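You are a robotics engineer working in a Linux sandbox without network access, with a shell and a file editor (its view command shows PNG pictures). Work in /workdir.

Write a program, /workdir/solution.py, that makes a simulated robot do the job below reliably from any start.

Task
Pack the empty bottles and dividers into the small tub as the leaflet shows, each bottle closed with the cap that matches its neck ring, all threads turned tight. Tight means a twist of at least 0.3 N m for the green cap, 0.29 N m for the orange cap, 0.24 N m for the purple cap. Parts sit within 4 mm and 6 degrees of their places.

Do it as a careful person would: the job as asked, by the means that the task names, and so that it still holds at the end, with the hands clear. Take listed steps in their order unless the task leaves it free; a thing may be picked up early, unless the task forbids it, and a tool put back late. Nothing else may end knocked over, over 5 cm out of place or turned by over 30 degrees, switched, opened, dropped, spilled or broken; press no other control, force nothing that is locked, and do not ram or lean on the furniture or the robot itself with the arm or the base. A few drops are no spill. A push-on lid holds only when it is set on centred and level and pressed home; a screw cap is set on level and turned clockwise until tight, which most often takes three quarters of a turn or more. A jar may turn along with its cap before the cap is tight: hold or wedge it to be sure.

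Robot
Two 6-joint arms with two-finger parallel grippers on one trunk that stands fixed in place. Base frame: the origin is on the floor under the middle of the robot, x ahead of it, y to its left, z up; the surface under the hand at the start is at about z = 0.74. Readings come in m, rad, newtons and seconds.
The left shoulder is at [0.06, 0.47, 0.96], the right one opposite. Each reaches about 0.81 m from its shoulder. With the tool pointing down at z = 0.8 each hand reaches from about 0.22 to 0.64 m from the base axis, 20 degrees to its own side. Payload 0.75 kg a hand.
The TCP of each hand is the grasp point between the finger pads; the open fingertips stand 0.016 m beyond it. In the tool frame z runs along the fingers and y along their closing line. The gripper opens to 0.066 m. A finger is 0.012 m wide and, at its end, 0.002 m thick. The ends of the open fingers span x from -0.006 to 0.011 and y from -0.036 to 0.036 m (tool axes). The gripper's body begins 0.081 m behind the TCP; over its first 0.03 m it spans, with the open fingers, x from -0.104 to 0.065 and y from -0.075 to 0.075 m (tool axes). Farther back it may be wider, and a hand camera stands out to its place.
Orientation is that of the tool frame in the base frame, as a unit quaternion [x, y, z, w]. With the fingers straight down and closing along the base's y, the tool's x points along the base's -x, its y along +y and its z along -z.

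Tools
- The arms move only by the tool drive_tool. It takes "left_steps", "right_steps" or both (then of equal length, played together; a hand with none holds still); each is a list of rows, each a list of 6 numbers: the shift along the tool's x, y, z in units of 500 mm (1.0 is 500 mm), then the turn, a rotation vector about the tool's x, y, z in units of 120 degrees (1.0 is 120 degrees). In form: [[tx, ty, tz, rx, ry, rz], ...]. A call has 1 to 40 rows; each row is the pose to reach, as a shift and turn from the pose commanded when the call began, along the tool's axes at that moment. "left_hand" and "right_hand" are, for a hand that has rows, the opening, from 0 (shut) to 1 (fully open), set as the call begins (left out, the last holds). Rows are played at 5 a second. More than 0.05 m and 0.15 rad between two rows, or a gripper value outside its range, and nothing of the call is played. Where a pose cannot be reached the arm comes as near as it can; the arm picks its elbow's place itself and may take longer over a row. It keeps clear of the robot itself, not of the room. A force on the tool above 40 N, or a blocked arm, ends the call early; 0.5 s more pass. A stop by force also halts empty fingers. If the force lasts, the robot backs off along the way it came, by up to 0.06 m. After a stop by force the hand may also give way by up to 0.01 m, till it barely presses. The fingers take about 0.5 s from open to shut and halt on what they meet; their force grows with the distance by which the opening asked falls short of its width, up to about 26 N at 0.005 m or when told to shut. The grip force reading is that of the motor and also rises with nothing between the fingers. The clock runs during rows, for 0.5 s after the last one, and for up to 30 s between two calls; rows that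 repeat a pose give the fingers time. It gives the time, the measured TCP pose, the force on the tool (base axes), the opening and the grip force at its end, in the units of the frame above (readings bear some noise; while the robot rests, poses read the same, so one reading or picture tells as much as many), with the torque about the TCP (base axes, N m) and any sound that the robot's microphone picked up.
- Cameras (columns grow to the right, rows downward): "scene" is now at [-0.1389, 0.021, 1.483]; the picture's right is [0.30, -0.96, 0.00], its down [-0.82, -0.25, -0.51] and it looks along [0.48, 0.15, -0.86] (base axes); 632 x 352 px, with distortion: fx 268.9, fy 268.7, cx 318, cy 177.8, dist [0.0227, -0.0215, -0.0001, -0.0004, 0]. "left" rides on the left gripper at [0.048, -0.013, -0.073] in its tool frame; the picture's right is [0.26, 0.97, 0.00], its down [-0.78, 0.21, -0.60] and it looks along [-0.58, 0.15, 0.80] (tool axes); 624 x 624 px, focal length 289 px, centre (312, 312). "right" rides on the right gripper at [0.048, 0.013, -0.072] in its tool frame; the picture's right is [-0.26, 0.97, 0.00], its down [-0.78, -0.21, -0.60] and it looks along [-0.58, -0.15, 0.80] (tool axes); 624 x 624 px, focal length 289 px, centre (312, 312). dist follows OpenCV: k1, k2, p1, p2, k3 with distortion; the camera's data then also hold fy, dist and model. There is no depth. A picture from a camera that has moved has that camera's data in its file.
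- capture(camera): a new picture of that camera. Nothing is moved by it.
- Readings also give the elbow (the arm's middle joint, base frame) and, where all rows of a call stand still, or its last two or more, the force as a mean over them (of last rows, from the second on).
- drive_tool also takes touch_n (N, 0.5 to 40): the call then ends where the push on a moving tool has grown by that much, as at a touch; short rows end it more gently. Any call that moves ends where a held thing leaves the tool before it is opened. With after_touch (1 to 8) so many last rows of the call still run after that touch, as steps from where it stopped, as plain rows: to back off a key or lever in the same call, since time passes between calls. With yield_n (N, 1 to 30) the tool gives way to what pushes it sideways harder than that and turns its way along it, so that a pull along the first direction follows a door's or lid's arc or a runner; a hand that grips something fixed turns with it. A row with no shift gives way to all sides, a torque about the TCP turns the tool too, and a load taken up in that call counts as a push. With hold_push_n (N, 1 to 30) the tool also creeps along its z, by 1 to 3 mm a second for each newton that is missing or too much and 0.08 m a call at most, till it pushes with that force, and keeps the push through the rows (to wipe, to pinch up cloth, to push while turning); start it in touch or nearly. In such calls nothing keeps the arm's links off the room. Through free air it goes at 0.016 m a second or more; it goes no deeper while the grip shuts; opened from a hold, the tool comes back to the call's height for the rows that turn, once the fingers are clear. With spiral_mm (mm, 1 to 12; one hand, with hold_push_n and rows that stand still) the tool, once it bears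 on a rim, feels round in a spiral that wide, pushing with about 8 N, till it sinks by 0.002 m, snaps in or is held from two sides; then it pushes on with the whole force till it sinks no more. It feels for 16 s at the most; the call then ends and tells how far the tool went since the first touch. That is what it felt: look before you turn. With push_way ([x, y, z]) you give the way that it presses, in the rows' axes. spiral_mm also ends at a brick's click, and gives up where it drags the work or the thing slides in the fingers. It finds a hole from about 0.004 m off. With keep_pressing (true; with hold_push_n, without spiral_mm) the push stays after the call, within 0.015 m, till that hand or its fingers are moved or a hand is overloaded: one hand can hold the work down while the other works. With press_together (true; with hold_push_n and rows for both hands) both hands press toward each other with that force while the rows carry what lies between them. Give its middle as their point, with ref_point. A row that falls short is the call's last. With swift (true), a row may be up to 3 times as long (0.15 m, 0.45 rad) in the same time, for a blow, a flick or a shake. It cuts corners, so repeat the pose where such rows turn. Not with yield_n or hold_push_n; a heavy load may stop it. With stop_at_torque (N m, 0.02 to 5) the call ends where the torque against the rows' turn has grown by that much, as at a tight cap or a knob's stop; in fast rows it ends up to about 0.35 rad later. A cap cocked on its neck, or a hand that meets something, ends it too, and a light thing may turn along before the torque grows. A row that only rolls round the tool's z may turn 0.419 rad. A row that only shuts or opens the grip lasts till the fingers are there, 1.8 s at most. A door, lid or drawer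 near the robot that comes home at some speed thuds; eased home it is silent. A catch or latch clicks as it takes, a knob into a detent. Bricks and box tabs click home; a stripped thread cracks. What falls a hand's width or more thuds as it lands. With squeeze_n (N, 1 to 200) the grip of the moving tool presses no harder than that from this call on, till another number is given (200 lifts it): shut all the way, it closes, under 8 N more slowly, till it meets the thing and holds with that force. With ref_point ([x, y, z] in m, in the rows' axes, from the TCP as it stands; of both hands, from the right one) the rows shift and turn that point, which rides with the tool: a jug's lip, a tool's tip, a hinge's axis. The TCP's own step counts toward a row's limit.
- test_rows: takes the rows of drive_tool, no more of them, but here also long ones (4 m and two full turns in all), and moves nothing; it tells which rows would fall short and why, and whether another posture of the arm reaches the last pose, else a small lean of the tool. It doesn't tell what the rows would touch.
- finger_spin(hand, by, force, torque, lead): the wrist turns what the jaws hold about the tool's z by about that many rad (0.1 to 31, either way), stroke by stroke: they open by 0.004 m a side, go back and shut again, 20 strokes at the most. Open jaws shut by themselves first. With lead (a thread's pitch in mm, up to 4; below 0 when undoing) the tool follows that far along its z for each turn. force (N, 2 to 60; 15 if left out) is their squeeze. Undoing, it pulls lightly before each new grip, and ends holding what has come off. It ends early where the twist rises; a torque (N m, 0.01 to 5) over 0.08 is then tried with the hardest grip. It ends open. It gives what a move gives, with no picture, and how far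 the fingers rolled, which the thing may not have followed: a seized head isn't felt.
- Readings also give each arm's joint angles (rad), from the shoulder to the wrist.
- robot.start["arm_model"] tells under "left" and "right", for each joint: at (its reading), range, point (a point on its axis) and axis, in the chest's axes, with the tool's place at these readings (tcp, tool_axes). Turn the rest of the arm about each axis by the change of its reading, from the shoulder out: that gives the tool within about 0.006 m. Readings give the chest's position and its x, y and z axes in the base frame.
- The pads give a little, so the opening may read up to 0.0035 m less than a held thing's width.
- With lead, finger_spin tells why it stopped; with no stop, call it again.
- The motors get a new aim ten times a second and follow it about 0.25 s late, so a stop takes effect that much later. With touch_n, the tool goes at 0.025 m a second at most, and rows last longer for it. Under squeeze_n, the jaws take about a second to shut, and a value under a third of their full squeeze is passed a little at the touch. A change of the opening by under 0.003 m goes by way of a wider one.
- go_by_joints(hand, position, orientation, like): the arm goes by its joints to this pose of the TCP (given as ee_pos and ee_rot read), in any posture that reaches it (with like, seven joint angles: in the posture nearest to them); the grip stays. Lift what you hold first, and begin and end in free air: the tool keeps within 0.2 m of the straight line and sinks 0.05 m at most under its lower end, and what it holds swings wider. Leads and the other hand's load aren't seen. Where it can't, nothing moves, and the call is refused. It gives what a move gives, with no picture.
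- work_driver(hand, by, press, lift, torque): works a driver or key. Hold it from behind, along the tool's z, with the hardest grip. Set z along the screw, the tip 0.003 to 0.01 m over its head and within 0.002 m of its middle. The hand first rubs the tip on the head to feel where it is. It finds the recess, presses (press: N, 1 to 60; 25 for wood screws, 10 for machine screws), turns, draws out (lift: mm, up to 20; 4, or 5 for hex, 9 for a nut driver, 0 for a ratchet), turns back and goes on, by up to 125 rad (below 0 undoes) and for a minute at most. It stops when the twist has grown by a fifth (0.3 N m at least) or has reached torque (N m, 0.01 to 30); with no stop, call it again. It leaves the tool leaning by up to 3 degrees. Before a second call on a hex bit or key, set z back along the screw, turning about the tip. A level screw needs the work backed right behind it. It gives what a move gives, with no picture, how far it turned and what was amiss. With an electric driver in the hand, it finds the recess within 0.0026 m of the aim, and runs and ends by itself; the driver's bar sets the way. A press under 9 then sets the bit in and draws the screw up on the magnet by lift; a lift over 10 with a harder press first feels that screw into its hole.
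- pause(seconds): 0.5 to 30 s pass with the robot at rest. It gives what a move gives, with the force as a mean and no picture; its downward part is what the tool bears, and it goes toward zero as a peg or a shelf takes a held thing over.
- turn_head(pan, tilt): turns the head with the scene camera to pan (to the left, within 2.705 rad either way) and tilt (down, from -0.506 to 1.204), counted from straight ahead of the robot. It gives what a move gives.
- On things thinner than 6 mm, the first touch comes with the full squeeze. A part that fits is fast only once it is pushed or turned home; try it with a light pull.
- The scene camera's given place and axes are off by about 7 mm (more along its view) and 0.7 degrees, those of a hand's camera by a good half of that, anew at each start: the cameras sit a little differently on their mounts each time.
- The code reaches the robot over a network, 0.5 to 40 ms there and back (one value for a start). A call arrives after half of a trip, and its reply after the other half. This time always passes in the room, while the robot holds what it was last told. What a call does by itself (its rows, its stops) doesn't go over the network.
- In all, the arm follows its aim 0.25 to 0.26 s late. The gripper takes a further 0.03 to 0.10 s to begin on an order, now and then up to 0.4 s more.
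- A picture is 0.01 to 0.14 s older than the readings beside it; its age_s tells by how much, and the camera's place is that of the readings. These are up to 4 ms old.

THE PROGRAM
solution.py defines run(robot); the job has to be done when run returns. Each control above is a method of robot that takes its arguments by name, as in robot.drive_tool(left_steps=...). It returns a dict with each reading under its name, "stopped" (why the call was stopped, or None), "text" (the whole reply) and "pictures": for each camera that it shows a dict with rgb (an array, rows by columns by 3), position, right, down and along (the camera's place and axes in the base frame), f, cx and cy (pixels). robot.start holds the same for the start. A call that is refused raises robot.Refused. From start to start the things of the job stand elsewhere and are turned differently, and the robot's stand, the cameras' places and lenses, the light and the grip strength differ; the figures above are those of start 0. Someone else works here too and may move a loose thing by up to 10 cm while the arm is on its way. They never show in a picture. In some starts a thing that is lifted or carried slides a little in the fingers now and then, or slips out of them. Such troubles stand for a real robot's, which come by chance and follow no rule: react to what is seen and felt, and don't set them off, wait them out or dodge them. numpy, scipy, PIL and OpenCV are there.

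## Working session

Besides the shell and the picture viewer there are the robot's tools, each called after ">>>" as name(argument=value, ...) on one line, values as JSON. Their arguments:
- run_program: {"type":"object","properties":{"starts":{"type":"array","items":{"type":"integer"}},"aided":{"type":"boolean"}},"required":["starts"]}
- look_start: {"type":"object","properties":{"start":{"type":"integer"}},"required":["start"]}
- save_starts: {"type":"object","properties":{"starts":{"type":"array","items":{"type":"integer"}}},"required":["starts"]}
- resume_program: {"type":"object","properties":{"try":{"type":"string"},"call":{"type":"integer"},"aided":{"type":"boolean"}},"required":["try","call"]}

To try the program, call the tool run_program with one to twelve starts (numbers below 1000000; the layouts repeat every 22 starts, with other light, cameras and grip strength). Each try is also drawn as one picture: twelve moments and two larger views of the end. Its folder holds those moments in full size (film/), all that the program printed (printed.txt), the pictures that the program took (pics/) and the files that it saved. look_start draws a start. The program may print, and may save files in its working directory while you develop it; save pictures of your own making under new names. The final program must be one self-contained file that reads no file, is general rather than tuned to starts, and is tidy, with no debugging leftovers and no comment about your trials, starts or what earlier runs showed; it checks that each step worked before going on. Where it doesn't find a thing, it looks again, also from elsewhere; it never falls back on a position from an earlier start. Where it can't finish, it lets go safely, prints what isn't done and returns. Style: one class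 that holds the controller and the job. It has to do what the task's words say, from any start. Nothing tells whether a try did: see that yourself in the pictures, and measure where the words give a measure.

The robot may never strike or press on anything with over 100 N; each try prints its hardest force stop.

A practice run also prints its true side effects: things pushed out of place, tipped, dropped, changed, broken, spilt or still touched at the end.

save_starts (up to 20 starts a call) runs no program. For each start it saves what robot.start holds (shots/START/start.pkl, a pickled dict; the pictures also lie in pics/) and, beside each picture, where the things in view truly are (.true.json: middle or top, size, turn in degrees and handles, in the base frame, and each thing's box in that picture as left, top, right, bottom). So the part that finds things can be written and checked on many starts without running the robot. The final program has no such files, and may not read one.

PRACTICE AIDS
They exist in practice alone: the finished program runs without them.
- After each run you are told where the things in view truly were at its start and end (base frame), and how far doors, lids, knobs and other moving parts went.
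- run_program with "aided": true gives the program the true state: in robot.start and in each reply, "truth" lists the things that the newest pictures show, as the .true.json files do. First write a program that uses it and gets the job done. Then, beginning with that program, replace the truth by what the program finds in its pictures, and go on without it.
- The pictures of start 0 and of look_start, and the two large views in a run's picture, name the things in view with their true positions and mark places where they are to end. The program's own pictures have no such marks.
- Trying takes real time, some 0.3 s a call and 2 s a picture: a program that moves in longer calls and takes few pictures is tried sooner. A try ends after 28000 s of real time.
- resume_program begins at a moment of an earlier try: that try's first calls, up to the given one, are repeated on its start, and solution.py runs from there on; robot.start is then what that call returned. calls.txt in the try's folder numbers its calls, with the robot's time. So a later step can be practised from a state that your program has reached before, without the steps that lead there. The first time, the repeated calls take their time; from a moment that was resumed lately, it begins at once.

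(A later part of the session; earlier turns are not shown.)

```bash
cd /workdir && cat src/c_pictures.py src/d_search.py
```

```text
# ---- Pictures ----
TINTS = {  # hue and its spread in degrees, and the saturation that counts in full
    'green': (76, 16, 0.3), 'orange': (17, 13, 0.35), 'purple': (276, 22, 0.22), 'blue': (227, 15, 0.35),
    'lime': (110, 65, 0.12), 'peach': (10, 42, 0.16), 'cherry': (325, 28, 0.1)}
LABELS = {'green': ('lime', -0.046, 0.027), 'orange': ('peach', -0.05, 0.026), 'purple': ('cherry', -0.018, 0.034)}
SURVEY = np.array([  # the left tool's place, yaw, pitch and roll for pictures of the whole table in many postures
    [0.49, 0.38, 0.98, -80, 60, 170], [0.31, 0.22, 1.08, -80, 50, 170], [0.45, 0.48, 1.02, -20, 50, 135],
    [0.33, 0.06, 1.02, -10, 20, -90], [0.54, 0.26, 1.06, -80, 40, -135], [0.25, 0.24, 1.00, -90, -30, 0],
    [0.36, 0.30, 1.02, 0, 0, 0], [0.47, 0.26, 1.00, 80, 30, 170], [0.41, 0.20, 1.02, 80, 30, -170],
    [0.34, 0.02, 0.98, 30, 70, -135], [0.46, 0.38, 1.02, 90, -10, 135]])
FINGERTIP = np.array([[8.6, 32.5, 16], [-1.4, 32.5, 16], [-11, 34.7, -15], [15.3, 45, -15]]) / 1000  # corners, when open
SURE = {'tub': 0.55, 'divider': 0.55, 'cap': 0.7, 'bottle': 0.47}  # the share of its edges by which a thing is known
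STEP = 0.0005
ACROSS = STEP * np.arange(-36, 37)  # where a picture is sampled across an edge


def camera_pose(picture):
    pose = shift(*picture['position'])
    pose[:3, :3] = Rotation.from_matrix(np.array([picture[key] for key in ('right', 'down', 'along')]).T).as_matrix()
    return pose


def unit(vectors):
    return vectors / np.maximum(norm(vectors, axis=-1, keepdims=True), 1e-9)


def project(picture, points):
    local = (points - picture.pose[:3, 3]) @ picture.pose[:3, :3]
    return local[..., :2] / np.maximum(local[..., 2:], 1e-3) * picture.focal + picture.centre


def sample(image, pixels):
    """The image at pixels (rows x columns x 2), zero outside of it."""
    return cv2.remap(image, np.clip(pixels, -9, 9999).astype(np.float32), None, cv2.INTER_LINEAR)


def free_of_fingers(picture, lens, opening):
    """A mask of the picture, zero where the hand's own fingers are."""
    view, free = SimpleNamespace(pose=lens, focal=picture.focal, centre=picture.centre), np.zeros(picture.rgb.shape[:2], np.uint8)
    free[2:-2, 2:-2] = 1
    finger = np.vstack([hand_balls(opening)[:45, :3], [0.028, opening / 2 + 0.045, -0.04]])
    for side in (1, -1):
        pixels = project(view, finger[finger[:, 2] > -0.06] * [1, side, 1])
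        cv2.fillConvexPoly(free, cv2.convexHull(np.clip(pixels, -9999, 9999).astype(np.int32)), 0)
    return cv2.erode(free, np.ones((9, 9)))


def colours_at(picture, points):
    return sample(picture.rgb, project(picture, points)).astype(np.float32) * picture.gain


def chroma(colours):
    """Hue and saturation as one complex number."""
    red, green, blue = np.moveaxis(colours, -1, 0)
    return (red - (green + blue) / 2 + 0.866j * (green - blue)) / ((red + green + blue) / 3 + 10)


def tint(chromas, name):
    """How much of the named colour there is, from 0 to 1."""
    hue, spread, full = TINTS[name]
    strength = abs(chromas) + 1e-6
    off = (1 - (chromas * complex(np.exp(-1j * rad(hue)))).real / strength) / float(1 - np.cos(rad(spread)))
    return np.minimum(strength / full, 1) * np.exp(-np.minimum(off * off, 20))


def hidden(eye, points, solids):
    """Which of the points lie behind one of the solids, taken as boxes."""
    behind = np.zeros(len(points), bool)
    for to_local, half, radius in solids:
        start, size = carry(to_local, eye[None]), half + [0.9 * radius, 0.9 * radius, 0]
        ends = (np.array([-size, size])[:, None] - start) / (carry(to_local, points) - start + 1e-9)
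        behind |= np.maximum(ends.min(0).max(1), 0) < np.minimum(ends.max(0).min(1), 0.985)
    return behind


def cap_place(picture, ray):
    """Where a cap lies that is seen along this ray (in the camera's frame)."""
    way = picture.pose[:3, :3] @ ray
    return picture.pose[:3, 3] + way * (picture.pose[2, 3] - TABLE - CAP_HEIGHT / 2) / max(-way[2], 0.01)


def cap_blobs(picture):
    """Colour and ray of all that looks like a cap on the table."""
    colours = cv2.blur(picture.rgb, (3, 3)).astype(np.float32) * picture.gain
    chromas, blobs = chroma(colours), []
    for colour in COLUMNS:
        mask = cv2.morphologyEx((tint(chromas, colour) > 0.55).astype(np.uint8), cv2.MORPH_OPEN, np.ones((3, 3)))
        count, labels, stats, centres = cv2.connectedComponentsWithStats(mask)
        for k in np.flatnonzero(stats[1:, 4] > 120) + 1:
            ray = unit(np.r_[(centres[k] - picture.centre) / picture.focal, 1])
            way, distance = picture.pose[:3, :3] @ ray, norm(cap_place(picture, ray) - picture.pose[:3, 3])
            area = CAP_RADIUS * (-np.pi * CAP_RADIUS * way[2] + 2 * CAP_HEIGHT * norm(way[:2]))
            if distance > 0.6 or not 0.7 < stats[k, 4] * ray[2] ** 3 * (distance / picture.focal) ** 2 / area < 1.35:
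                continue
            blob = (labels == k).astype(np.uint8)
            around = (cv2.dilate(blob, np.ones((13, 13))) > cv2.dilate(blob, np.ones((7, 7))))
            if picture.free[around].all() and np.percentile(abs(chromas[around]), 80) < 0.16:
                blobs.append((colour, ray))
    return blobs


# ---- Outlines ----
def lathe(*profile):
    """Points on circles round the x axis, each given by its x and its radius."""
    angle = np.arange(24) * np.pi / 12
    return np.vstack([np.c_[0 * angle + x, radius * np.cos(angle), radius * np.sin(angle)] for x, radius in profile])


def corners(*half):
    return np.array(list(itertools.product((-1, 1), repeat=3))) * half


def parts_of(thing):
    """What shows of a thing: points, colour, and the width of the band through them (0 for their convex hull)."""
    if thing.kind == 'tub':
        bend = [np.array([x, y]) * (0.094, 0.0615) + 0.006 * np.array([np.cos(angle), np.sin(angle)])
                for quarter, (x, y) in enumerate(((1, 1), (-1, 1), (-1, -1), (1, -1)))
                for angle in (quarter + np.array([0, 0.5, 1])) * np.pi / 2]
        return [(np.c_[bend, np.full(12, 0.088)], None, 0.006)]
    if thing.kind == 'fingers':
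        return [(FINGERTIP * [1, side, 1], None, 0) for side in (1, -1)]
    if thing.kind == 'divider':
        return [(corners(DIVIDER_LENGTH[thing.sort] / 2, 0.002, DIVIDER_HEIGHT / 2), 'blue', 0)]
    if thing.kind == 'cap':
        return [(lathe((-CAP_HEIGHT / 2, CAP_RADIUS), (CAP_HEIGHT / 2, CAP_RADIUS))[:, ::-1], thing.sort, 0)]
    _, low, high = LABELS[thing.sort]
    body = lathe((-0.094, 0.022), (-0.088, 0.027), (0.032, 0.027), (0.045, 0.0245), (0.056, 0.02), (0.065, 0.014))
    neck = [(lathe((0.0805, 0.0145)), thing.sort, 0.003), (lathe((0.068, 0.0125), (0.094, 0.0125)), None, 0)]
    return neck if thing.place == 'tub' else neck + [(body, None, 0), (lathe((low, 0.0273), (high, 0.0273)), None, 0)]


def outline(vertices, eye, band):
    """Points along a band or round a hull as seen from the eye, the way along it and the way out across it."""
    middle = vertices.mean(0)
    if not band:
        local = carry(rod(eye, middle, 0)[0], vertices)
        depth = local[:, 2:] + norm(middle - eye) / 2
        vertices = vertices[cv2.convexHull((local[:, :2] / np.maximum(depth, 0.005)).astype(np.float32), returnPoints=False)[:, 0]]
    sides = np.roll(vertices, -1, 0) - vertices
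    ends = np.cumsum(norm(sides, axis=1))
    places = np.linspace(0, ends[-1], int(np.clip(ends[-1] / 0.006, 24, 90)), endpoint=False) + 0.001
    k = np.searchsorted(ends, places)
    along = unit(sides[k])
    points = vertices[k] + sides[k] - (ends[k] - places)[:, None] * along
    out = unit(np.cross(along, points - eye))
    return points, along, out * np.sign(((points - middle) * out).sum(1))[:, None]


def edge_strength(colours, colour, width):
    """For rows of colours across an edge or a band: how much each sample looks like it, from 0 to 1."""
    def at(values, offset, blur):
        values = ndimage.gaussian_filter1d(values, blur / STEP, axis=1, mode='nearest')
        return values[:, np.clip(np.arange(len(ACROSS)) + round(offset / STEP), 0, len(ACROSS) - 1)]

    light = np.log(colours + 25)
    if width:
        amount = tint(chroma(colours), colour) if colour else 5 * light.mean(-1)
        middle, (inner, outer) = at(amount, 0, width / 4), (at(amount, side * 0.9 * width, width / 4) for side in (-1, 1))
        rise = np.maximum(middle - (inner + outer) / 2 - 0.25 * abs(inner - outer), 0)
        return rise / (rise + 0.4)
    step = norm(at(light, STEP, STEP) - at(light, -STEP, STEP), axis=-1)
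    step /= step + 0.15
    if colour is None:
        return 0.6 * step
    amount = tint(chroma(colours), colour)
    return step * np.clip(1.5 * (at(amount, -0.0015, STEP) - at(amount, 0.0015, STEP)), 0, 1)


def trace_edges(thing, picture, solids):
    """Samples the picture across those edges of the thing that it should show."""
    eye, found = (invert(thing.pose) @ picture.pose)[:3, 3], []
    for vertices, colour, width in parts_of(thing):
        points, along, out = outline(vertices, eye, width)
        world = carry(thing.pose, points)
        seen = sample(picture.free, project(picture, world[None]))[0] > 0
        seen[seen] = ~hidden(picture.pose[:3, 3], world[seen], solids + picture.other_arm)
        if seen.any():
            rows = carry(thing.pose, points[seen, None] + ACROSS[:, None] * out[seen, None])
            colours = sum(colours_at(picture, rows + offset * (along[seen] @ thing.pose[:3, :3].T)[:, None])
                          for offset in (-0.001, 0, 0.001)) / 3
            strength = edge_strength(colours, colour, width) * sample(picture.free, project(picture, rows))
            found.append((points[seen], out[seen], strength, np.full(seen.sum(), colour is not None)))
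    if found:
        points, out, strength, tinted = map(np.concatenate, zip(*found))
        return SimpleNamespace(thing=thing, picture=picture, points=points, out=out, strength=strength, tinted=tinted)


def best_shift(traces, spread, random):
    """The move of the thing, within about this spread, that lays its edges on the strongest ones in the pictures."""
    slopes = np.vstack([np.c_[trace.out, np.cross(trace.points, trace.out)] for trace in traces]) * spread / STEP
    strength, rows = np.vstack([trace.strength for trace in traces]), np.arange(len(slopes))
    leaders, scatter = np.zeros((1, 6)), 1.0
    for blur, count in ((4, 900), (3, 400), (2, 300), (1.5, 200)):
        table = np.pad(ndimage.gaussian_filter1d(strength, blur, axis=1, mode='constant'), ((0, 0), (1, 1)))
        moves = np.vstack([leaders, leaders[random.integers(len(leaders), size=count)] + random.normal(0, scatter, (count, 6))])
        moves *= np.asarray(spread) > 0
        columns = np.clip(moves @ slopes.T + len(ACROSS) / 2 + 1, 0, len(ACROSS) + 1).astype(int)
        score = table[rows, columns].mean(1) * np.exp(-0.012 * (moves ** 2).sum(1))
        leaders, scatter = moves[np.argsort(-score)[:10]], scatter * 0.4
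    return twist(leaders[0] * spread)


def sight_of(trace, reach):
    """Takes the strongest edge near each of the traced points as seen."""
    strength = trace.strength
    k = np.clip((strength * np.exp(-0.5 * (ACROSS / reach) ** 2)).argmax(1), 2, len(ACROSS) - 3)
    rows = np.arange(len(k))
    k += np.array([strength[rows, k + j] for j in (-1, 0, 1)]).argmax(0) - 1
    before, peak, after = (strength[rows, k + j] for j in (-1, 0, 1))
    offset = ACROSS[k] + STEP * np.clip(0.5 * (after - before) / np.maximum(2 * peak - before - after, 1e-6), -0.5, 0.5)
    to_camera = invert(trace.picture.pose) @ trace.thing.pose
    rays, out = unit(carry(to_camera, trace.points + offset[:, None] * trace.out)), trace.out @ to_camera[:3, :3].T
    trace.planes = unit(out - (out * rays).sum(1, keepdims=True) * rays)
    trace.weights, trace.match = np.where(peak > 0.15, peak, 0), (peak > 0.2) & (abs(offset) < 0.0015)
    trace.offset = offset  #dev
    return trace


def quality(sights):
    """The share of a thing's edges that were found; the coloured ones count as much as all the others."""
    if not sights:
        return 0.0
    match, tinted = (np.concatenate([getattr(sight, key) for sight in sights]) for key in ('match', 'tinted'))
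    return float(np.mean([match[group].sum() / (group.sum() + 3) for group in (tinted, ~tinted) if group.any()]))
# ---- Searching the table ----
PIXEL = 0.003  # of a view from above
VIEW_HEIGHT = {'cap': 0.008, 'bottle': 0.042, 'tub': 0.088}  # where the things show best


def top_view(pictures, height, centre=(0.53, 0.0), half=(0.37, 0.66)):
    """What the pictures together show of a level plane: colour, light, texture and bright lines."""
    x, y = (middle + np.arange(-size, size, PIXEL) for middle, size in zip(centre, half))
    points, total, weight = np.stack(np.meshgrid(x, y, height, indexing='ij'), -1)[:, :, 0], 0, 1e-6
    for picture in pictures:
        rays, pixels = points - picture.pose[:3, 3], project(picture, points)
        share = cv2.erode(sample(picture.free, pixels), np.ones((3, 3))) * rays[..., 2] ** 4 / (rays ** 2).sum(-1) ** 3
        colours = sample(picture.rgb, pixels) * picture.gain
        light = np.log(colours.mean(-1) + 25)
        detail = light - cv2.GaussianBlur(light, (0, 0), 1.6)
        texture = np.minimum(8 * np.sqrt(cv2.GaussianBlur(detail ** 2, (0, 0), 1)), 1)
        lines = np.clip(12 * cv2.GaussianBlur(detail, (0, 0), 0.6), 0, 1)
        total, weight = total + share[..., None] * np.dstack([colours, light, texture, lines]), weight + share
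    maps = (total / weight[..., None]).astype(np.float32)
    return SimpleNamespace(points=points, chroma=chroma(maps[..., :3]), light=maps[..., 3], texture=maps[..., 4],
                           lines=maps[..., 5], seen=weight > 0.05)


def pattern(kind, sort, view):
    """How a thing shows from above: its size, and maps with the areas where they are high and where low."""
    def inside(x, y, half_x, half_y, grow=0.0):
        return (abs(x) < half_x + grow) & (abs(y) < half_y + grow)

    def around(area, near, far):
        return lambda x, y: area(x, y, far) & ~area(x, y, near)

    def disc(x, y, grow=0.0):
        return np.hypot(x, y) < CAP_RADIUS + grow

    def bottle(x, y, grow=0.0):
        return inside(x, y, BOTTLE_HALF, np.interp(x, [0.035, 0.068], [BOTTLE_RADIUS, 0.014]), grow)

    def label(x, y):
        return bottle(x, y) & (x > LABELS[sort][1]) & (x < LABELS[sort][2])

    def rim(x, y, grow=0.0):
        return inside(x, y, *TUB_HALF, grow)

    def dividers(x, y, grow=0.0):
        return sum(inside(x, y - k * RACK_PITCH, DIVIDER_LENGTH[sort] / 2, 0.003, grow)
                   for k, sort in ((1, 'long'), (0, 'short'), (-1, 'short'))) > 0

    def sheet(x, y, grow=0.0):
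        return inside(x - 0.03, y, 0.03, LEAFLET_HALF, grow) & (x < 0.06)

    if kind == 'cap':
        return 0.03, [(tint(view.chroma, sort), disc, around(disc, 0.004, 0.012))]
    if kind == 'bottle':
        return 0.11, [(view.texture, bottle, around(bottle, 0.004, 0.012)),
                      (tint(view.chroma, LABELS[sort][0]), label, lambda x, y: bottle(x, y, 0.01) & ~label(x, y))]
    if kind == 'tub':
        return 0.14, [(view.lines, around(rim, -0.006, 0), lambda x, y: around(rim, -0.015, 0.009)(x, y) & ~around(rim, -0.009, 0.003)(x, y))]
    if kind == 'rack':
        return 0.13, [(2 * abs(view.chroma) * tint(view.chroma, 'blue'), dividers, around(dividers, 0.006, 0.015))]
    return 0.26, [(view.light, sheet, around(sheet, 0.002, 0.025)),
                  (view.texture, around(sheet, -0.005, 0.005), around(sheet, 0.012, 0.025))]


def search(kind, sort, view, yaws, allowed):
    """The likeliest places (x, y, yaw) of a thing within the allowed part of the view, with their scores."""
    size, terms = pattern(kind, sort, view)
    offsets = PIXEL * np.arange(-round(size / PIXEL), round(size / PIXEL) + 1)
    x, y = np.meshgrid(offsets, offsets, indexing='ij')
    best, best_yaw = np.zeros(view.light.shape), np.zeros(view.light.shape)
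    for yaw in yaws:
        local, score = (x * np.cos(yaw) + y * np.sin(yaw), y * np.cos(yaw) - x * np.sin(yaw)), allowed & view.seen
        for values, high, low in terms:
            high, low = high(*local), low(*local)
            kernel = (high / high.sum() - low / low.sum()).astype(np.float32)
            contrast = cv2.filter2D(values.astype(np.float32), -1, kernel, borderType=cv2.BORDER_REPLICATE)
            score = score * np.maximum(contrast, 0) ** (1 / len(terms))
        best, best_yaw = np.maximum(best, score), np.where(score > best, yaw, best_yaw)
    rows, columns = np.nonzero((best == ndimage.maximum_filter(best, 15)) & (best > 0.1))
    order = np.argsort(-best[rows, columns])[:3]
    return [(np.array([*view.points[i, j, :2], best_yaw[i, j]]), best[i, j]) for i, j in zip(rows[order], columns[order])]
```

```bash
cd /workdir && cat src/k_class.py src/m_motion.py
```

```text
class Packer:
    """The controller of both arms, what is known of the table, and the job."""

    def __init__(self, robot):
        self.robot, self.state = robot, robot.start
        self.random = np.random.default_rng(0)
        self.arm = {hand: SimpleNamespace(offset=np.zeros(6), seat=np.eye(4), mount=np.eye(4),
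                                          gain=np.ones(3, np.float32), load=None, held=None) for hand in SIDE}
        for hand in SIDE:
            self.forget_command(hand)
            self.arm[hand].lens = invert(self.read_pose(hand)) @ camera_pose(robot.start['pictures'][hand])
        self.things, self.tub, self.rack = [], None, None
        self.edge, self.back = 0.3, 0.7  # x of the table's near edge and of the leaflet's foot
        self.capper = self.holder = self.station = None

    def all(self, kind, **wanted):
        return [thing for thing in self.things
                if thing.kind == kind and all(getattr(thing, key) == value for key, value in wanted.items())]

    def free_hands(self):
        return [hand for hand in SIDE if self.arm[hand].held is None]

    def cargo(self, thing):
        """What sits in the thing and moves with it."""
        return [other for other in self.things if other.place == thing.kind]

    def solids(self, *skip):
        """The table, what is stored at its back, and the things that no hand holds."""
        fixed = [block(shift(z=TABLE - 0.5), [2, 2, 0.5]), block(shift(self.back + 0.55, 0, TABLE), [0.5, 2, 0.12])]
        things = [thing for thing in self.things if thing.place not in ('hand', 'lost') and id(thing) not in map(id, skip)]
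        return fixed + [solid for thing in things for solid in solids_of(thing)]

    def move(self, thing, pose):
        """Notes where a thing is; what sits in it goes along."""
        for other in self.cargo(thing):
            other.pose = pose @ invert(thing.pose) @ other.pose
        thing.pose = pose
    # ---- Moving the arms ----

    def read_joints(self, hand):
        return np.delete(self.state[hand + '_joint angles'], 2)

    def joints(self, hand):
        return self.read_joints(hand) + self.arm[hand].offset

    def read_pose(self, hand):
        pose = shift(*self.state[hand + '_ee_pos'])
        pose[:3, :3] = Rotation.from_quat(self.state[hand + '_ee_rot']).as_matrix()
        return pose

    def correction(self, hand, read_joints):
        """What turns a pose as the motors read it into the true one."""
        return forward(hand, read_joints + self.arm[hand].offset) @ invert(forward(hand, read_joints))

    def pose(self, hand):
        return self.correction(hand, self.read_joints(hand)) @ self.read_pose(hand)

    def goal(self, hand):
        return forward(hand, self.arm[hand].aim)

    def width(self, hand):
        return self.state[hand + '_gripper_width']

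    def forget_command(self, hand):
        """After a stop the robot goes on from about the measured pose."""
        arm = self.arm[hand]
        arm.command, arm.aim, arm.way, arm.extra = self.read_pose(hand), self.joints(hand), np.zeros(6), np.zeros(6)
        arm.in_step = False

    def play(self, hand, poses, opening=None, **options):
        """Sends commanded poses as rows; tells whether they all ran."""
        arm, rows = self.arm[hand], []
        for start, end in zip([arm.command] + list(poses), poses):
            step = untwist(invert(start) @ end)
            rolls_only = norm(step[3:5]) < 1e-6 and norm(step[:2]) < 1e-6
            rows += list(between(start, end, int(max(norm(step[:3]) / 0.048, norm(step[3:]) / (0.41 if rolls_only else 0.145))) + 1))
        if opening is not None:
            options[hand + '_hand'] = float(np.clip(opening / FULL_OPENING, 0, 1))
        while rows:
            turned = norm(untwist(invert(arm.command) @ np.array(rows[:40]))[:, 3:], axis=1)
            count = int(np.argmax(np.r_[turned, np.pi] > 2.0))
            steps = untwist(invert(arm.command) @ np.array(rows[:count])) / np.repeat([0.5, rad(120)], 3)
            self.state = self.robot.drive_tool(**{hand + '_steps': steps.tolist()}, **options)
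            arm.command, rows = rows[count - 1], rows[count:]
            self.trace(hand)  #dev
            if self.state['stopped'] or 'out of reach' in self.state['text']:
                self.forget_command(hand)
                return False
        return True

    def command_for(self, hand, lead=1):
        """The command that brings the arm to its aim; without the lead for friction, the one that keeps it there."""
        arm = self.arm[hand]
        return forward(hand, arm.aim - arm.offset - lag(hand, arm.aim, lead * arm.way) + lead * arm.extra)

    def follow(self, hand, path, rest=(1, 0), **options):
        """Follows true joint angles row by row, leading each joint by its friction; rest lists the leads at the end."""
        arm, poses = self.arm[hand], []
        arm.aim, arm.way, arm.extra = self.joints(hand), np.zeros(6), np.zeros(6)
        arm.aim += self.wrist_slack(arm.aim, path[0])
        last = arm.aim
        for joints in path:
            moves = abs(joints - last) > 0.0015
            arm.way, last = np.where(moves, np.sign(joints - last), arm.way), np.where(moves, joints, last)
            if not poses:
                poses.append(self.command_for(hand))
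            arm.aim = joints
            poses.append(self.command_for(hand))
        return self.play(hand, poses + [self.command_for(hand, lead) for lead in rest], **options)

    @staticmethod
    def wrist_slack(joints, other):
        """The part of the difference that a nearly straight wrist can take up without turning the tool."""
        idle = np.array([0, 0, 0, 1, 0, -1.0])
        return idle * np.clip(idle @ (other - joints) / 2, -0.05, 0.05) * (abs(joints[4]) < 0.3)

    def glide(self, hand, goal, step=0.02, angle=0.1, **options):
        """Moves the tool along a straight line."""
        start, path = self.pose(hand), [self.joints(hand)]
        way = untwist(invert(start) @ goal)
        for pose in between(start, goal, int(max(norm(way[:3]) / step, norm(way[3:]) / angle)) + 1):
            path.append(nearest_joints(hand, pose, path[-1]))
        return self.follow(hand, path[1:], **options)

    def miss(self, hand, goal=None, focus=(0, 0, 0)):
        """Shift (of the focus, a point in the tool frame) and turn that are left to the goal."""
        goal, pose = self.goal(hand) if goal is None else goal, self.pose(hand)
        return np.r_[(goal - pose)[:3] @ np.r_[focus, 1], untwist(goal @ invert(pose))[3:]]

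    def settle(self, hand, tolerance=0.0012, focus=(0, 0, 0), tries=4):
        """Nudges the joints that friction has left off their aim."""
        arm, weight = self.arm[hand], np.array([1, 1, 0.6, 0.08, 0.08, 0.08])
        for _ in range(tries):
            error = self.miss(hand, focus=focus) * weight
            if norm(error) < tolerance or norm(error) > 0.03:
                break
            effect = np.array([self.miss(hand, forward(hand, arm.aim + step), focus) * weight - error
                               for step in 0.001 * np.eye(6)]).T / 0.001
            change = np.linalg.solve(effect.T @ effect + 0.02 ** 2 * np.eye(6), effect.T @ error)
            matter = abs(change) * norm(effect, axis=0)
            chosen = matter > min(tolerance / 2, 0.9 * matter.max())
            onward = np.sign(change) == arm.way
            arm.extra = np.where(chosen, np.where(onward, arm.extra + change, -0.3 * change), arm.extra)
            arm.way = np.where(chosen, np.sign(change), arm.way)
            self.play(hand, [self.command_for(hand, lead) for lead in (1, 1, 1, 0)])
        return norm(self.miss(hand, focus=focus) * weight)

    def grip(self, hand, opening, **options):
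        """Sets the opening and gives the fingers time; returns the width that they come to."""
        self.play(hand, [self.arm[hand].command] * 4, opening, **options)
        return self.width(hand)

    def swing(self, hand, goal, **options):
        """Moves all joints evenly; a way through the straight wrist is left to go_by_joints."""
        start = self.joints(hand)
        if min(abs(start[4]), abs(goal[4])) > 0.2 and start[4] * goal[4] > 0:
            poses = forward(hand, np.linspace(start, goal, 9))
            steps = untwist(invert(poses[:-1]) @ poses[1:])
            count = int(8 * max(norm(steps[:, :3], axis=1).max() / 0.04, norm(steps[:, 3:], axis=1).max() / 0.14)) + 1
            return self.follow(hand, np.linspace(start, goal, count + 1)[1:], **options)
        if options.get('opening') is not None:
            self.grip(hand, options['opening'])
        return all(self.jump(hand, joints) for joints in np.linspace(start, goal, int(abs(goal - start).max() / 0.9) + 2)[1:])

    def jump(self, hand, goal):
        """Goes by the joints; this also pins down the pose that the robot takes as commanded."""
        arm, start = self.arm[hand], self.joints(hand)
        arm.aim, arm.way, arm.extra = goal, np.sign(goal - start) * (abs(goal - start) > 0.02), np.zeros(6)
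        command = self.command_for(hand)
        try:
            self.state = self.robot.go_by_joints(
                hand=hand, position=command[:3, 3].tolist(), like=np.insert(goal - arm.offset, 2, 0).tolist(),
                orientation=Rotation.from_matrix(command[:3, :3]).as_quat().tolist())
        except self.robot.Refused as why:
            self.note('refused', why)  #dev
            return self.follow(hand, np.linspace(start, goal, 13)[1:])
        arm.command, arm.in_step = command, True
        self.trace(hand, 'joints')  #dev
        if self.state['stopped']:
            self.forget_command(hand)
        return not self.state['stopped']

    # ---- Planning motions ----

    def arm_solids(self, hand, joints=None):
        elbow, wrist, tip = links(hand, self.joints(hand) if joints is None else joints)
        return [rod(SHOULDER[hand], elbow[:3, 3], 0.04), rod(elbow[:3, 3], wrist[:3, 3], 0.04),
                block(tip @ shift(z=-0.16), [0, 0, 0.07], 0.04), block(tip @ shift(z=-0.09), [0.03, 0.076, 0.016]),
                block(tip @ shift(-0.022, 0, -0.105), [0.082, 0.025, 0.033]),
                block(tip @ shift(z=-0.055), [0.028, self.width(hand) / 2 + 0.029, 0.02]),
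                block(tip @ shift(z=-0.01), [0.016, self.width(hand) / 2 + 0.02, 0.026])]

    def clearance(self, hand, joints, opening, solids, load=None):
        """How near hand, forearm and load come to the solids and to the robot's stand, for each posture."""
        elbow, wrist, tip = links(hand, joints)
        balls = hand_balls(opening) if load is None else np.vstack([hand_balls(opening), load])
        forearm = carry(elbow, np.outer([0.05, 0.12, 0.19, 0.25], Z))
        points = np.concatenate([carry(tip, balls[:, :3]), forearm], -2)
        stand = [block(shift(*SHOULDER[hand] - 0.1 * Z), [0, 0, 0.17], 0.11), block(shift(z=0.4), [0.186, 1, 0.44])]
        return (gap(points, solids + stand) - np.r_[balls[:, 3], [0.036] * 4]).min(-1)

    @staticmethod
    def strain(hand, paths):
        """Joints and cost (infinite where out of range) of tool paths (n x steps), for both wrist postures."""
        joints, span = inverse(hand, paths)
        room = np.minimum(joints - JOINT_LOW, JOINT_HIGH - joints).min(-1)
        cost = ((np.maximum(span - 0.545, 0) / 0.02) ** 2 + (np.maximum(0.3 - room, 0) / 0.15) ** 2
                + (np.maximum(0.45 - abs(joints[..., 4]), 0) / 0.15) ** 2)
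        cost = np.where((span > REACH) | (room < 0.1) | (abs(joints[..., 4]) < 0.12), np.inf, cost).max(-1)
        if paths.shape[1] > 1:
            cost[abs(np.diff(joints, axis=-2)).max((-1, -2)) > 1.3] = np.inf
        return joints, cost

    def choose(self, hand, paths, cost, opening, solids, load=None, margin=0.002, comfort=0.02, like=None):
        """The best of the tool paths that is in reach and clear, or None."""
        like = self.joints(hand) if like is None else like
        joints, strain = self.strain(hand, paths)
        total = (strain + cost + 0.15 * abs(joints[:, :, 0] - like).sum(-1)).ravel()
        joints, order, best = joints.reshape((-1,) + joints.shape[2:]), np.argsort(total), None
        order = order[np.isfinite(total[order])]
        for batch in np.split(order, range(40, len(order), 40)):
            if not len(batch) or best and total[batch[0]] > best.cost:
                break
            room = self.clearance(hand, joints[batch], opening, solids, load).min(-1)
            rating = np.where(room < margin, np.inf, total[batch] + 6 * np.maximum(1 - room / comfort, 0) ** 2)
            k = rating.argmin()
            if rating[k] < (best.cost if best else np.inf):
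                index = batch[k] % len(paths)
                best = SimpleNamespace(hand=hand, index=index, path=paths[index], joints=joints[batch[k]],
                                       cost=rating[k], room=room[k])
        return best

    def route(self, hand, goal, opening, solids):
        """Waypoints in joint space that keep clear on the way to the goal."""
        start, load = self.joints(hand), self.arm[hand].load

        def rate(route):
            way = np.vstack([np.linspace(a, b, int(abs(b - a).max() / 0.07) + 2) for a, b in zip(route, route[1:])])
            room = self.clearance(hand, way, opening, solids, load)
            tips = forward(hand, way)[:, :3, 3]
            wanted = np.minimum.reduce([np.full(len(way), 0.03)] + [
                room[end] - 0.002 + 0.2 * norm(tips - tips[end], axis=1) for end in (0, -1)])
            return min((room - wanted).min(), (REACH + 0.012 - inverse(hand, forward(hand, way))[1]).min())

        def raised(joints, angle):
            return np.clip(joints - angle * np.array([0, 1, -0.5, 0, 0, 0]), JOINT_LOW + 0.1, JOINT_HIGH - 0.1)

        routes = [[start, goal]]
        for angle in (0.2, 0.4, 0.7):
            up, over = raised(start, angle), raised(goal, angle)
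            routes += [[start, (up + over) / 2, goal], [start, over, goal], [start, up, goal], [start, up, over, goal]]
        for _ in range(60):
            angles = self.random.uniform(0.1, 0.8, 3)
            middle = raised((start + goal) / 2 + self.random.normal(0, 0.35, 6), angles[2])
            routes.append([start, raised(start, angles[0] / 2), middle, raised(goal, angles[1] / 2), goal])
        best, best_rating = None, -np.inf
        for route in routes:
            rating = rate(route)
            if rating > best_rating:
                best, best_rating = route, rating
            if rating >= 0:
                break
        self.note('route', len(best), round(best_rating, 4), [f.name for f in traceback.extract_stack()[-5:-2]]) if best_rating < 0 else 0  #dev
        if best_rating < -0.022:
            raise RuntimeError('there is no clear way for the %s arm' % hand)
        return best[1:]

    def travel(self, hand, goal, opening=None):
        """Goes through free air to these joint angles."""
        for _ in range(3):
            if not self.arm[hand].in_step:
                self.jump(hand, self.joints(hand) - [0, 0.025, 0, 0, 0, 0])
            solids = self.solids() + self.arm_solids(OTHER[hand])
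            if self.holds(OTHER[hand]):
                solids += solids_of(self.arm[OTHER[hand]].held)
            route = self.route(hand, goal, max(self.width(hand), opening or 0), solids)
            if all(self.swing(hand, joints, opening=opening, rest=(1, 0) * (joints is route[-1])) for joints in route):
                if norm(self.miss(hand, forward(hand, goal))[:3]) < 0.014:
                    return
                self.note('off', self.miss(hand, forward(hand, goal)) * 1000)  #dev
                self.arm[hand].in_step = False
        raise RuntimeError('the %s arm did not get where it should' % hand)

    def park(self, hand):
        pose = shift(0.27, 0.5 * SIDE[hand], 1.04) @ tool(0.35 * SIDE[hand], 0.1)
        if norm(self.miss(hand, pose)[:3]) > 0.03:
            self.travel(hand, inverse(hand, pose)[0][0])
```

```bash
cd /workdir && cat src/n_seeing.py
```

```text
    # ---- Looking ----

    def snap(self, hand):
        """A picture from the hand's camera, with what stands in its way."""
        shot, arm = self.robot.capture(camera=hand)['pictures'][hand], self.arm[hand]
        picture = SimpleNamespace(
            hand=hand, rgb=shot['rgb'], focal=shot['f'], centre=np.array([shot['cx'], shot['cy']]) - 0.5, gain=arm.gain,
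            given=camera_pose(shot), joints=self.read_joints(hand), other_arm=self.arm_solids(OTHER[hand]))
        picture.pose = self.camera(picture)
        picture.free = free_of_fingers(picture, arm.lens @ arm.seat, self.width(hand))
        self.keep(picture)  #dev
        return picture

    def camera(self, picture):
        arm = self.arm[picture.hand]
        return self.correction(picture.hand, picture.joints) @ picture.given @ arm.seat @ arm.mount

    def adjust(self, sights, spreads, calibrate=False, rounds=(3, 2, 1, 1)):
        """Moves things and cameras till the sights fit; spreads lists how far each thing (and in which way) may be off.

        A sight tells, for points of a thing, the planes through the camera in which they were seen.
        """
        things, pictures = ([*{id(item): item for item in (getattr(sight, key) for sight in sights)}.values()]
                            for key in ('thing', 'picture'))
        row = {id(item): 6 * k for k, item in enumerate(things + pictures)}
        arms = {hand: 6 * len(row) + 12 * k for k, hand in enumerate(SIDE)}
        scale = np.concatenate([spreads(thing) for thing in things] + [CAMERA_SPREAD] * len(pictures)
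                               + [ARM_SPREAD * calibrate] * 2)
        values, starts = np.zeros(len(scale)), [thing.pose for thing in things]
        for hand, k in arms.items():
            values[k:k + 12] = np.r_[self.arm[hand].offset, untwist(self.arm[hand].mount)]
        for picture in pictures:
            picture.pose = self.camera(picture)
        for slack in rounds:
            matrix, pull = np.zeros((len(scale),) * 2), np.zeros(len(scale))
            effects = {id(picture): calibrate and self.arm_effect(picture) for picture in pictures}
            for sight in sights:
                to_camera = invert(sight.picture.pose) @ sight.thing.pose
                points, normals = carry(to_camera, sight.points), sight.planes @ to_camera[:3, :3]
                error = (points * sight.planes).sum(1)
                camera = -np.c_[sight.planes, np.cross(points, sight.planes)]
                slopes = np.c_[normals, np.cross(sight.points, normals), camera,
                               camera @ effects[id(sight.picture)] if calibrate else np.zeros((len(error), 12))]
                blur = 0.0004 + 0.002 * norm(points, axis=1)
                weights = sight.weights / (blur ** 2 + (error / slack) ** 2)
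                index = np.r_[row[id(sight.thing)] + np.arange(6), row[id(sight.picture)] + np.arange(6),
                              arms[sight.picture.hand] + np.arange(12)]
                matrix[np.ix_(index, index)] += slopes.T @ (weights[:, None] * slopes)
                pull[index] -= slopes.T @ (weights * error)
            values += scale * np.linalg.solve(scale[:, None] * matrix * scale + np.eye(len(scale)),
                                              scale * pull - values / np.where(scale > 0, scale, 1))
            for hand, k in arms.items():
                self.arm[hand].offset, self.arm[hand].mount = values[k:k + 6].copy(), twist(values[k + 6:k + 12])
            for thing, start in zip(things, starts):
                thing.pose = start @ twist(values[row[id(thing)]:][:6])
            for picture in pictures:
                picture.pose = self.camera(picture) @ twist(values[row[id(picture)]:][:6])

    def arm_effect(self, picture):
        """How the camera moves, in its own frame, with the arm's joint offsets and with its mount."""
        joints = picture.joints + self.arm[picture.hand].offset
        moves = forward(picture.hand, joints + 1e-5 * np.eye(6)) @ invert(forward(picture.hand, joints))
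        return np.c_[untwist(invert(picture.pose) @ moves @ picture.pose).T / 1e-5, np.eye(6)]

    def seat_camera(self, hand, pictures):
        """Finds how the camera sits on the hand from the open fingers, the one thing that all its pictures share."""
        arm, pictures = self.arm[hand], [picture for picture in pictures if picture.hand == hand]
        blend = SimpleNamespace(**vars(pictures[0]))
        blend.rgb = np.median([picture.rgb for picture in pictures], 0).astype(np.uint8)
        blend.free, blend.other_arm = np.ones_like(blend.free), []
        fingers = make('fingers', hand, 'hand', blend.pose @ invert(arm.lens))
        self.fit([fingers], [blend], lambda _: np.repeat([0.004, 0], 3))
        arm.seat = invert(fingers.pose @ arm.lens) @ blend.pose
        for picture in pictures:
            picture.pose = self.camera(picture)
            picture.free = free_of_fingers(picture, arm.lens @ arm.seat, FULL_OPENING)

    def calibrate(self, pictures):
        """Finds the joints' offsets and the cameras' mounts from the caps, which most pictures show."""
        found = [(picture, *blob) for picture in pictures for blob in cap_blobs(picture)]
        for radius in (0.07, 0.025):
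            blobs, sights = [(picture, colour, ray, cap_place(picture, ray)) for picture, colour, ray in found], []
            for colour in COLUMNS * 2:
                places = np.array([blob[3] for blob in blobs if blob[1] == colour]).reshape(-1, 3)
                if len(places) < 3:
                    continue
                near = places[(norm(places[:, None] - places, axis=-1) < radius).sum(1).argmax()]
                cap = make('cap', colour, 'table', shift(*near))
                seen = [blob[1] == colour and norm(blob[3] - near) < radius for blob in blobs]
                sights += [SimpleNamespace(picture=picture, thing=cap, points=np.zeros((2, 3)), weights=np.ones(2),
                                           planes=unit(np.cross(ray, [X, Y])))
                           for picture, _, ray, _ in itertools.compress(blobs, seen)]
                blobs = [blob for blob, used in zip(blobs, seen) if not used]
            self.adjust(sights, lambda cap: [0.05, 0.05, 0, 0, 0, 0], True, (30, 20, 10, 5, 3, 3))
            for picture in pictures:
                picture.pose = self.camera(picture)

    def balance(self, pictures):
        """Sets each camera's colour gains so that the table is grey."""
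        points = np.stack(np.meshgrid(np.arange(0.32, 0.66, 0.01), np.arange(-0.5, 0.5, 0.01), TABLE), -1)[:, :, 0]
        for hand in SIDE:
            colours = np.vstack([colours_at(picture, points)[sample(picture.free, project(picture, points)) > 0]
                                 for picture in pictures if picture.hand == hand]) + 1
            self.arm[hand].gain /= np.median(colours / colours.mean(1, keepdims=True), 0)

    def blockers(self, thing):
        """What hides the thing; the clear tub and bottles do so only in part."""
        solids = []
        for other in self.things:
            if other is thing or other.place == 'lost' or other.kind == 'tub':
                continue
            solids += solids_of(other)[:1]
        return solids

    def sights(self, things, pictures, reach):
        traces = [trace_edges(thing, picture, solids) for thing in things for solids in [self.blockers(thing)]
                  for picture in pictures if norm(thing.pose[:3, 3] - picture.pose[:3, 3]) < 0.55]
        return [sight_of(trace, reach) for trace in traces if trace]

    def fit(self, things, pictures, spreads):
        """Lays the things' outlines on the pictures; returns for each how well they show it, from 0 to 1."""
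        for picture in pictures:
            picture.pose = self.camera(picture)
        for thing in things:
            traces = self.sights([thing], pictures, 0.002)
            if traces:
                self.move(thing, thing.pose @ best_shift(traces, spreads(thing), self.random))
        for reach in (0.002, 0.0012):
            sights = self.sights(things, pictures, reach)
            self.adjust(sights, spreads)
        self.last_sights = sights  #dev
        return [quality([sight for sight in sights if sight.thing is thing]) for thing in things]

    def locate(self, thing, view, pictures):
        """Finds a thing that lies somewhere in the view from above; tells whether it did."""
        yaws = {'cap': [0], 'tub': np.arange(0, 180, 3), 'bottle': np.arange(0, 360, 6)}[thing.kind]
        free = gap(view.points * [1, 1, 0] + (TABLE + 0.008) * Z, self.solids(thing, *self.cargo(thing))[2:]) > 0.006
        before, best, starts = thing.pose, (0.8 * SURE[thing.kind], thing.pose), []
        for place, _ in search(thing.kind, thing.sort, view, rad(yaws), free):
            pose = resting(thing.kind, place)
            if thing.kind == 'bottle':
                starts += [pose, pose @ flat(sum(LABELS[thing.sort][1:]), 0, np.pi)]
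            else:
                starts.append(pose @ turn(2, np.pi * (before is not None and pose[:3, 0] @ before[:3, 0] < 0)))
        for pose in starts:
            self.move(thing, pose)
            near = sorted(pictures, key=lambda picture: norm(picture.pose[:2, 3] - pose[:2, 3]))[:8]
            shown, = self.fit([thing], near, lambda thing: freedom(thing, 0.007, 0.06))
            self.note('candidate', thing.kind, thing.sort, place_of(pose), 0.0, shown)  #dev
            if shown > best[0]:
                best = shown, thing.pose
            if shown > SURE[thing.kind]:
                break
        self.move(thing, best[1])
        return thing.pose is not before

    def spot(self, thing, pictures):
        """Finds a thing where it was or, if it lies loose, nearby; tells whether it did."""
        before = thing.pose
        shown, = self.fit([thing], pictures, lambda thing: freedom(thing, 0.004, 0.04))
        self.tell(thing, 'spot', shown, untwist(invert(before) @ thing.pose) * 1000)  #dev
        if shown > SURE[thing.kind]:
            return True
        self.move(thing, before)
        if thing.kind == 'divider' or thing.place == 'tub':
            return False
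        return self.locate(thing, top_view(pictures, TABLE + VIEW_HEIGHT[thing.kind], before[:2, 3], (0.24, 0.24)), pictures)

    def find_again(self, thing):
        """Looks for a thing from other places: round where it last was, then over the whole table."""
        self.note('find again', thing.kind, thing.sort, thing.place)  #dev
        found = False
        if thing.pose is not None:
            if thing.place == 'lost':
                thing.pose = resting(thing.kind, place_of(thing.pose))
            point, pictures = thing.pose[:3, 3], []
            hand = min(self.free_hands(), key=lambda hand: norm(point - SHOULDER[hand]))
            self.park(OTHER[hand])
            for toward in heading(point - SHOULDER[hand]) + np.array([-1.2, 0, 1.2]):
                view = self.choose_view(hand, point, 0.3, rad(30), toward)
                if view is not None:
                    self.travel(hand, view, FULL_OPENING)
                    pictures.append(self.snap(hand))
            if pictures and thing.place == 'tub':
                self.spot(self.tub, pictures)
            found = pictures and self.spot(thing, pictures)
        if not found and thing.kind != 'divider' and thing.place != 'tub':
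            pictures = self.survey_pictures()
            found = self.locate(thing, top_view(pictures, TABLE + VIEW_HEIGHT[thing.kind]), pictures)
        if not found:
            raise RuntimeError('a %s %s is nowhere to be seen' % (thing.sort, thing.kind))
        if thing.place == 'lost':
            thing.place = 'table'

    def look_at(self, thing, hand):
        """Checks where a thing is, which someone may have moved; tells whether it is still about where it was."""
        before, joints, opening = thing.pose, self.arm[hand].aim, self.width(hand)
        seen = self.spot(thing, [self.snap(hand)]) or thing.place == 'hand'
        if not seen:
            self.find_again(thing)
        stayed = distance(before, thing.pose) < 0.015
        if stayed and not seen:
            self.park(OTHER[hand])
            self.travel(hand, joints, opening)
        return stayed

    def check_hold(self, hand, cameras, base=None):
        """Measures how the thing sits in the fingers, and where the base is that it goes on; False if it is gone."""
        arm = self.arm[hand]
        if not self.holds(hand):
            return False
        thing, pictures = arm.held, [self.snap(camera) for camera in cameras]
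        if base and not self.spot(base, pictures):
            self.note('base unseen')  #dev
        best, things = (0.8 * SURE[thing.kind], thing.pose), [thing] + [base] * bool(base)
        for pivot, slide in [(0, 0), (0.1, 0), (-0.1, 0), (0, 0.008), (0.22, 0), (-0.22, 0)]:
            thing.pose = self.pose(hand) @ shift(z=slide) @ turn(1, pivot) @ arm.hold
            shown = self.fit(things, pictures, lambda other: HELD[thing.kind] if other is thing else freedom(other, 0.002, 0.01))
            self.tell(thing, 'held', pivot, slide, shown, untwist(invert(self.pose(hand)) @ thing.pose @ invert(arm.hold)) * 1000)  #dev
            if shown[0] > best[0]:
                best = shown[0], thing.pose
            if shown[0] > SURE[thing.kind]:
                break
        self.set_held(hand, thing, invert(self.pose(hand)) @ best[1])
        return self.holds(hand)

    def survey_pictures(self):
        pictures = []
        for hand in sorted(SIDE, key=lambda hand: -abs(self.pose(hand)[1, 3])):
            self.park(hand)
        for hand in self.free_hands():
            for view in SURVEY * [1, SIDE[hand], 1, SIDE[hand], 1, SIDE[hand]]:
                self.travel(hand, inverse(hand, shift(*view[:3]) @ tool(*rad(view[3:])))[0][0], FULL_OPENING)
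                pictures.append(self.snap(hand))
            self.park(hand)
        return pictures

    def survey(self, pictures):
        """Finds everything on the table, and calibrates the arms on it."""
        for hand in SIDE:
            self.seat_camera(hand, pictures)
        self.balance(pictures)
        self.calibrate(pictures)
        low, middle, high = (top_view(pictures, TABLE + height) for height in VIEW_HEIGHT.values())
        x, y = low.points[..., 0], low.points[..., 1]
        steps = np.median(abs(np.diff(low.light, axis=0))[:, abs(y[0]) < 0.4], 1)
        self.edge = x[np.argmax(steps * (abs(x[1:, 0] - 0.27) < 0.075)), 0]
        foot = search('leaflet', '', low, rad(np.arange(-20, 21, 2)), (abs(x - self.edge - 0.48) < 0.1) & (abs(y) < 0.25))
        racks = search('rack', '', high, rad(np.arange(0, 360, 4)), x < self.edge + 0.4)
        if not foot or not racks:
            raise RuntimeError('the leaflet or the rack is not to be seen')
        self.leaflet, self.back = make('leaflet', '', 'table', resting('leaflet', foot[0][0])), foot[0][0][0]
        self.rack = make('rack', '', 'table', resting('rack', racks[0][0]))
        dividers = [make('divider', sort, 'rack', self.rack.pose @ shift(0, k * RACK_PITCH, RACK_FLOOR + DIVIDER_HEIGHT / 2))
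                    for k, sort in ((1, 'long'), (0, 'short'), (-1, 'short'))]
        self.tub = make('tub', 'small', 'lost')
        self.things = [self.leaflet, self.rack, self.tub] + dividers + [
            make(kind, colour, 'lost') for kind in ('bottle', 'cap') for colour in COLUMNS * 2]
        self.fit(dividers, pictures, lambda divider: np.array([0.006, 0.004, 0, 0, 0, 0.03]))
        for thing in self.things:
            if thing.place == 'lost' and self.locate(thing, {'cap': low, 'bottle': middle, 'tub': high}[thing.kind], pictures):
                thing.place = 'table'
        found = [thing for thing in self.things[2:] if thing.place != 'lost']
        for reach in (0.004, 0.002, 0.0012):
            sights = self.sights(found, pictures, reach)
            self.adjust(sights, lambda thing: freedom(thing, 0.01, 0.05), calibrate=True)
        self.rack.pose = flat(*np.mean([divider.pose[:2, 3] for divider in dividers], 0), heading(dividers[0].pose[:3, 0]), TABLE)
        self.last_sights = sights  #dev

    def choose_view(self, hand, point, distance, slant, toward=None, others=None):
        """Joint angles from which the hand's camera sees the point, or None.

        It should look down at this slant from the vertical and, if given, toward this heading.
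        """
        lens = self.arm[hand].lens
        yaw, pitch, roll, far = grid(rad(np.arange(0, 360, 15)), rad(np.arange(0, 101, 10)), [0, np.pi], [1, 1.2, 1.45])
        poses = tool(yaw, pitch, roll)
        ray = poses[:, :3, :3] @ lens[:3, :3] @ [0, -0.25, 0.968]
        poses[:, :3, 3] = point - distance * far[:, None] * ray - poses[:, :3, :3] @ lens[:3, 3]
        cost = ((np.arccos(-ray[:, 2]) - slant) / 0.2) ** 2 + 6 * (far - 1)
        if toward is not None:
            cost += (np.sin(slant) * wrap(heading(ray) - toward) / 0.25) ** 2
        others = self.arm_solids(OTHER[hand]) if others is None else others
        sight = point - distance * far[:, None, None] * np.linspace(0.15, 1, 12)[:, None] * ray[:, None]
        cost += (np.maximum(0.04 - gap(sight, others).min(1), 0) / 0.015) ** 2
        view = self.choose(hand, poses[:, None], cost, FULL_OPENING, self.solids() + others, margin=0.025, comfort=0.05)
        return view and view.joints[0]
```

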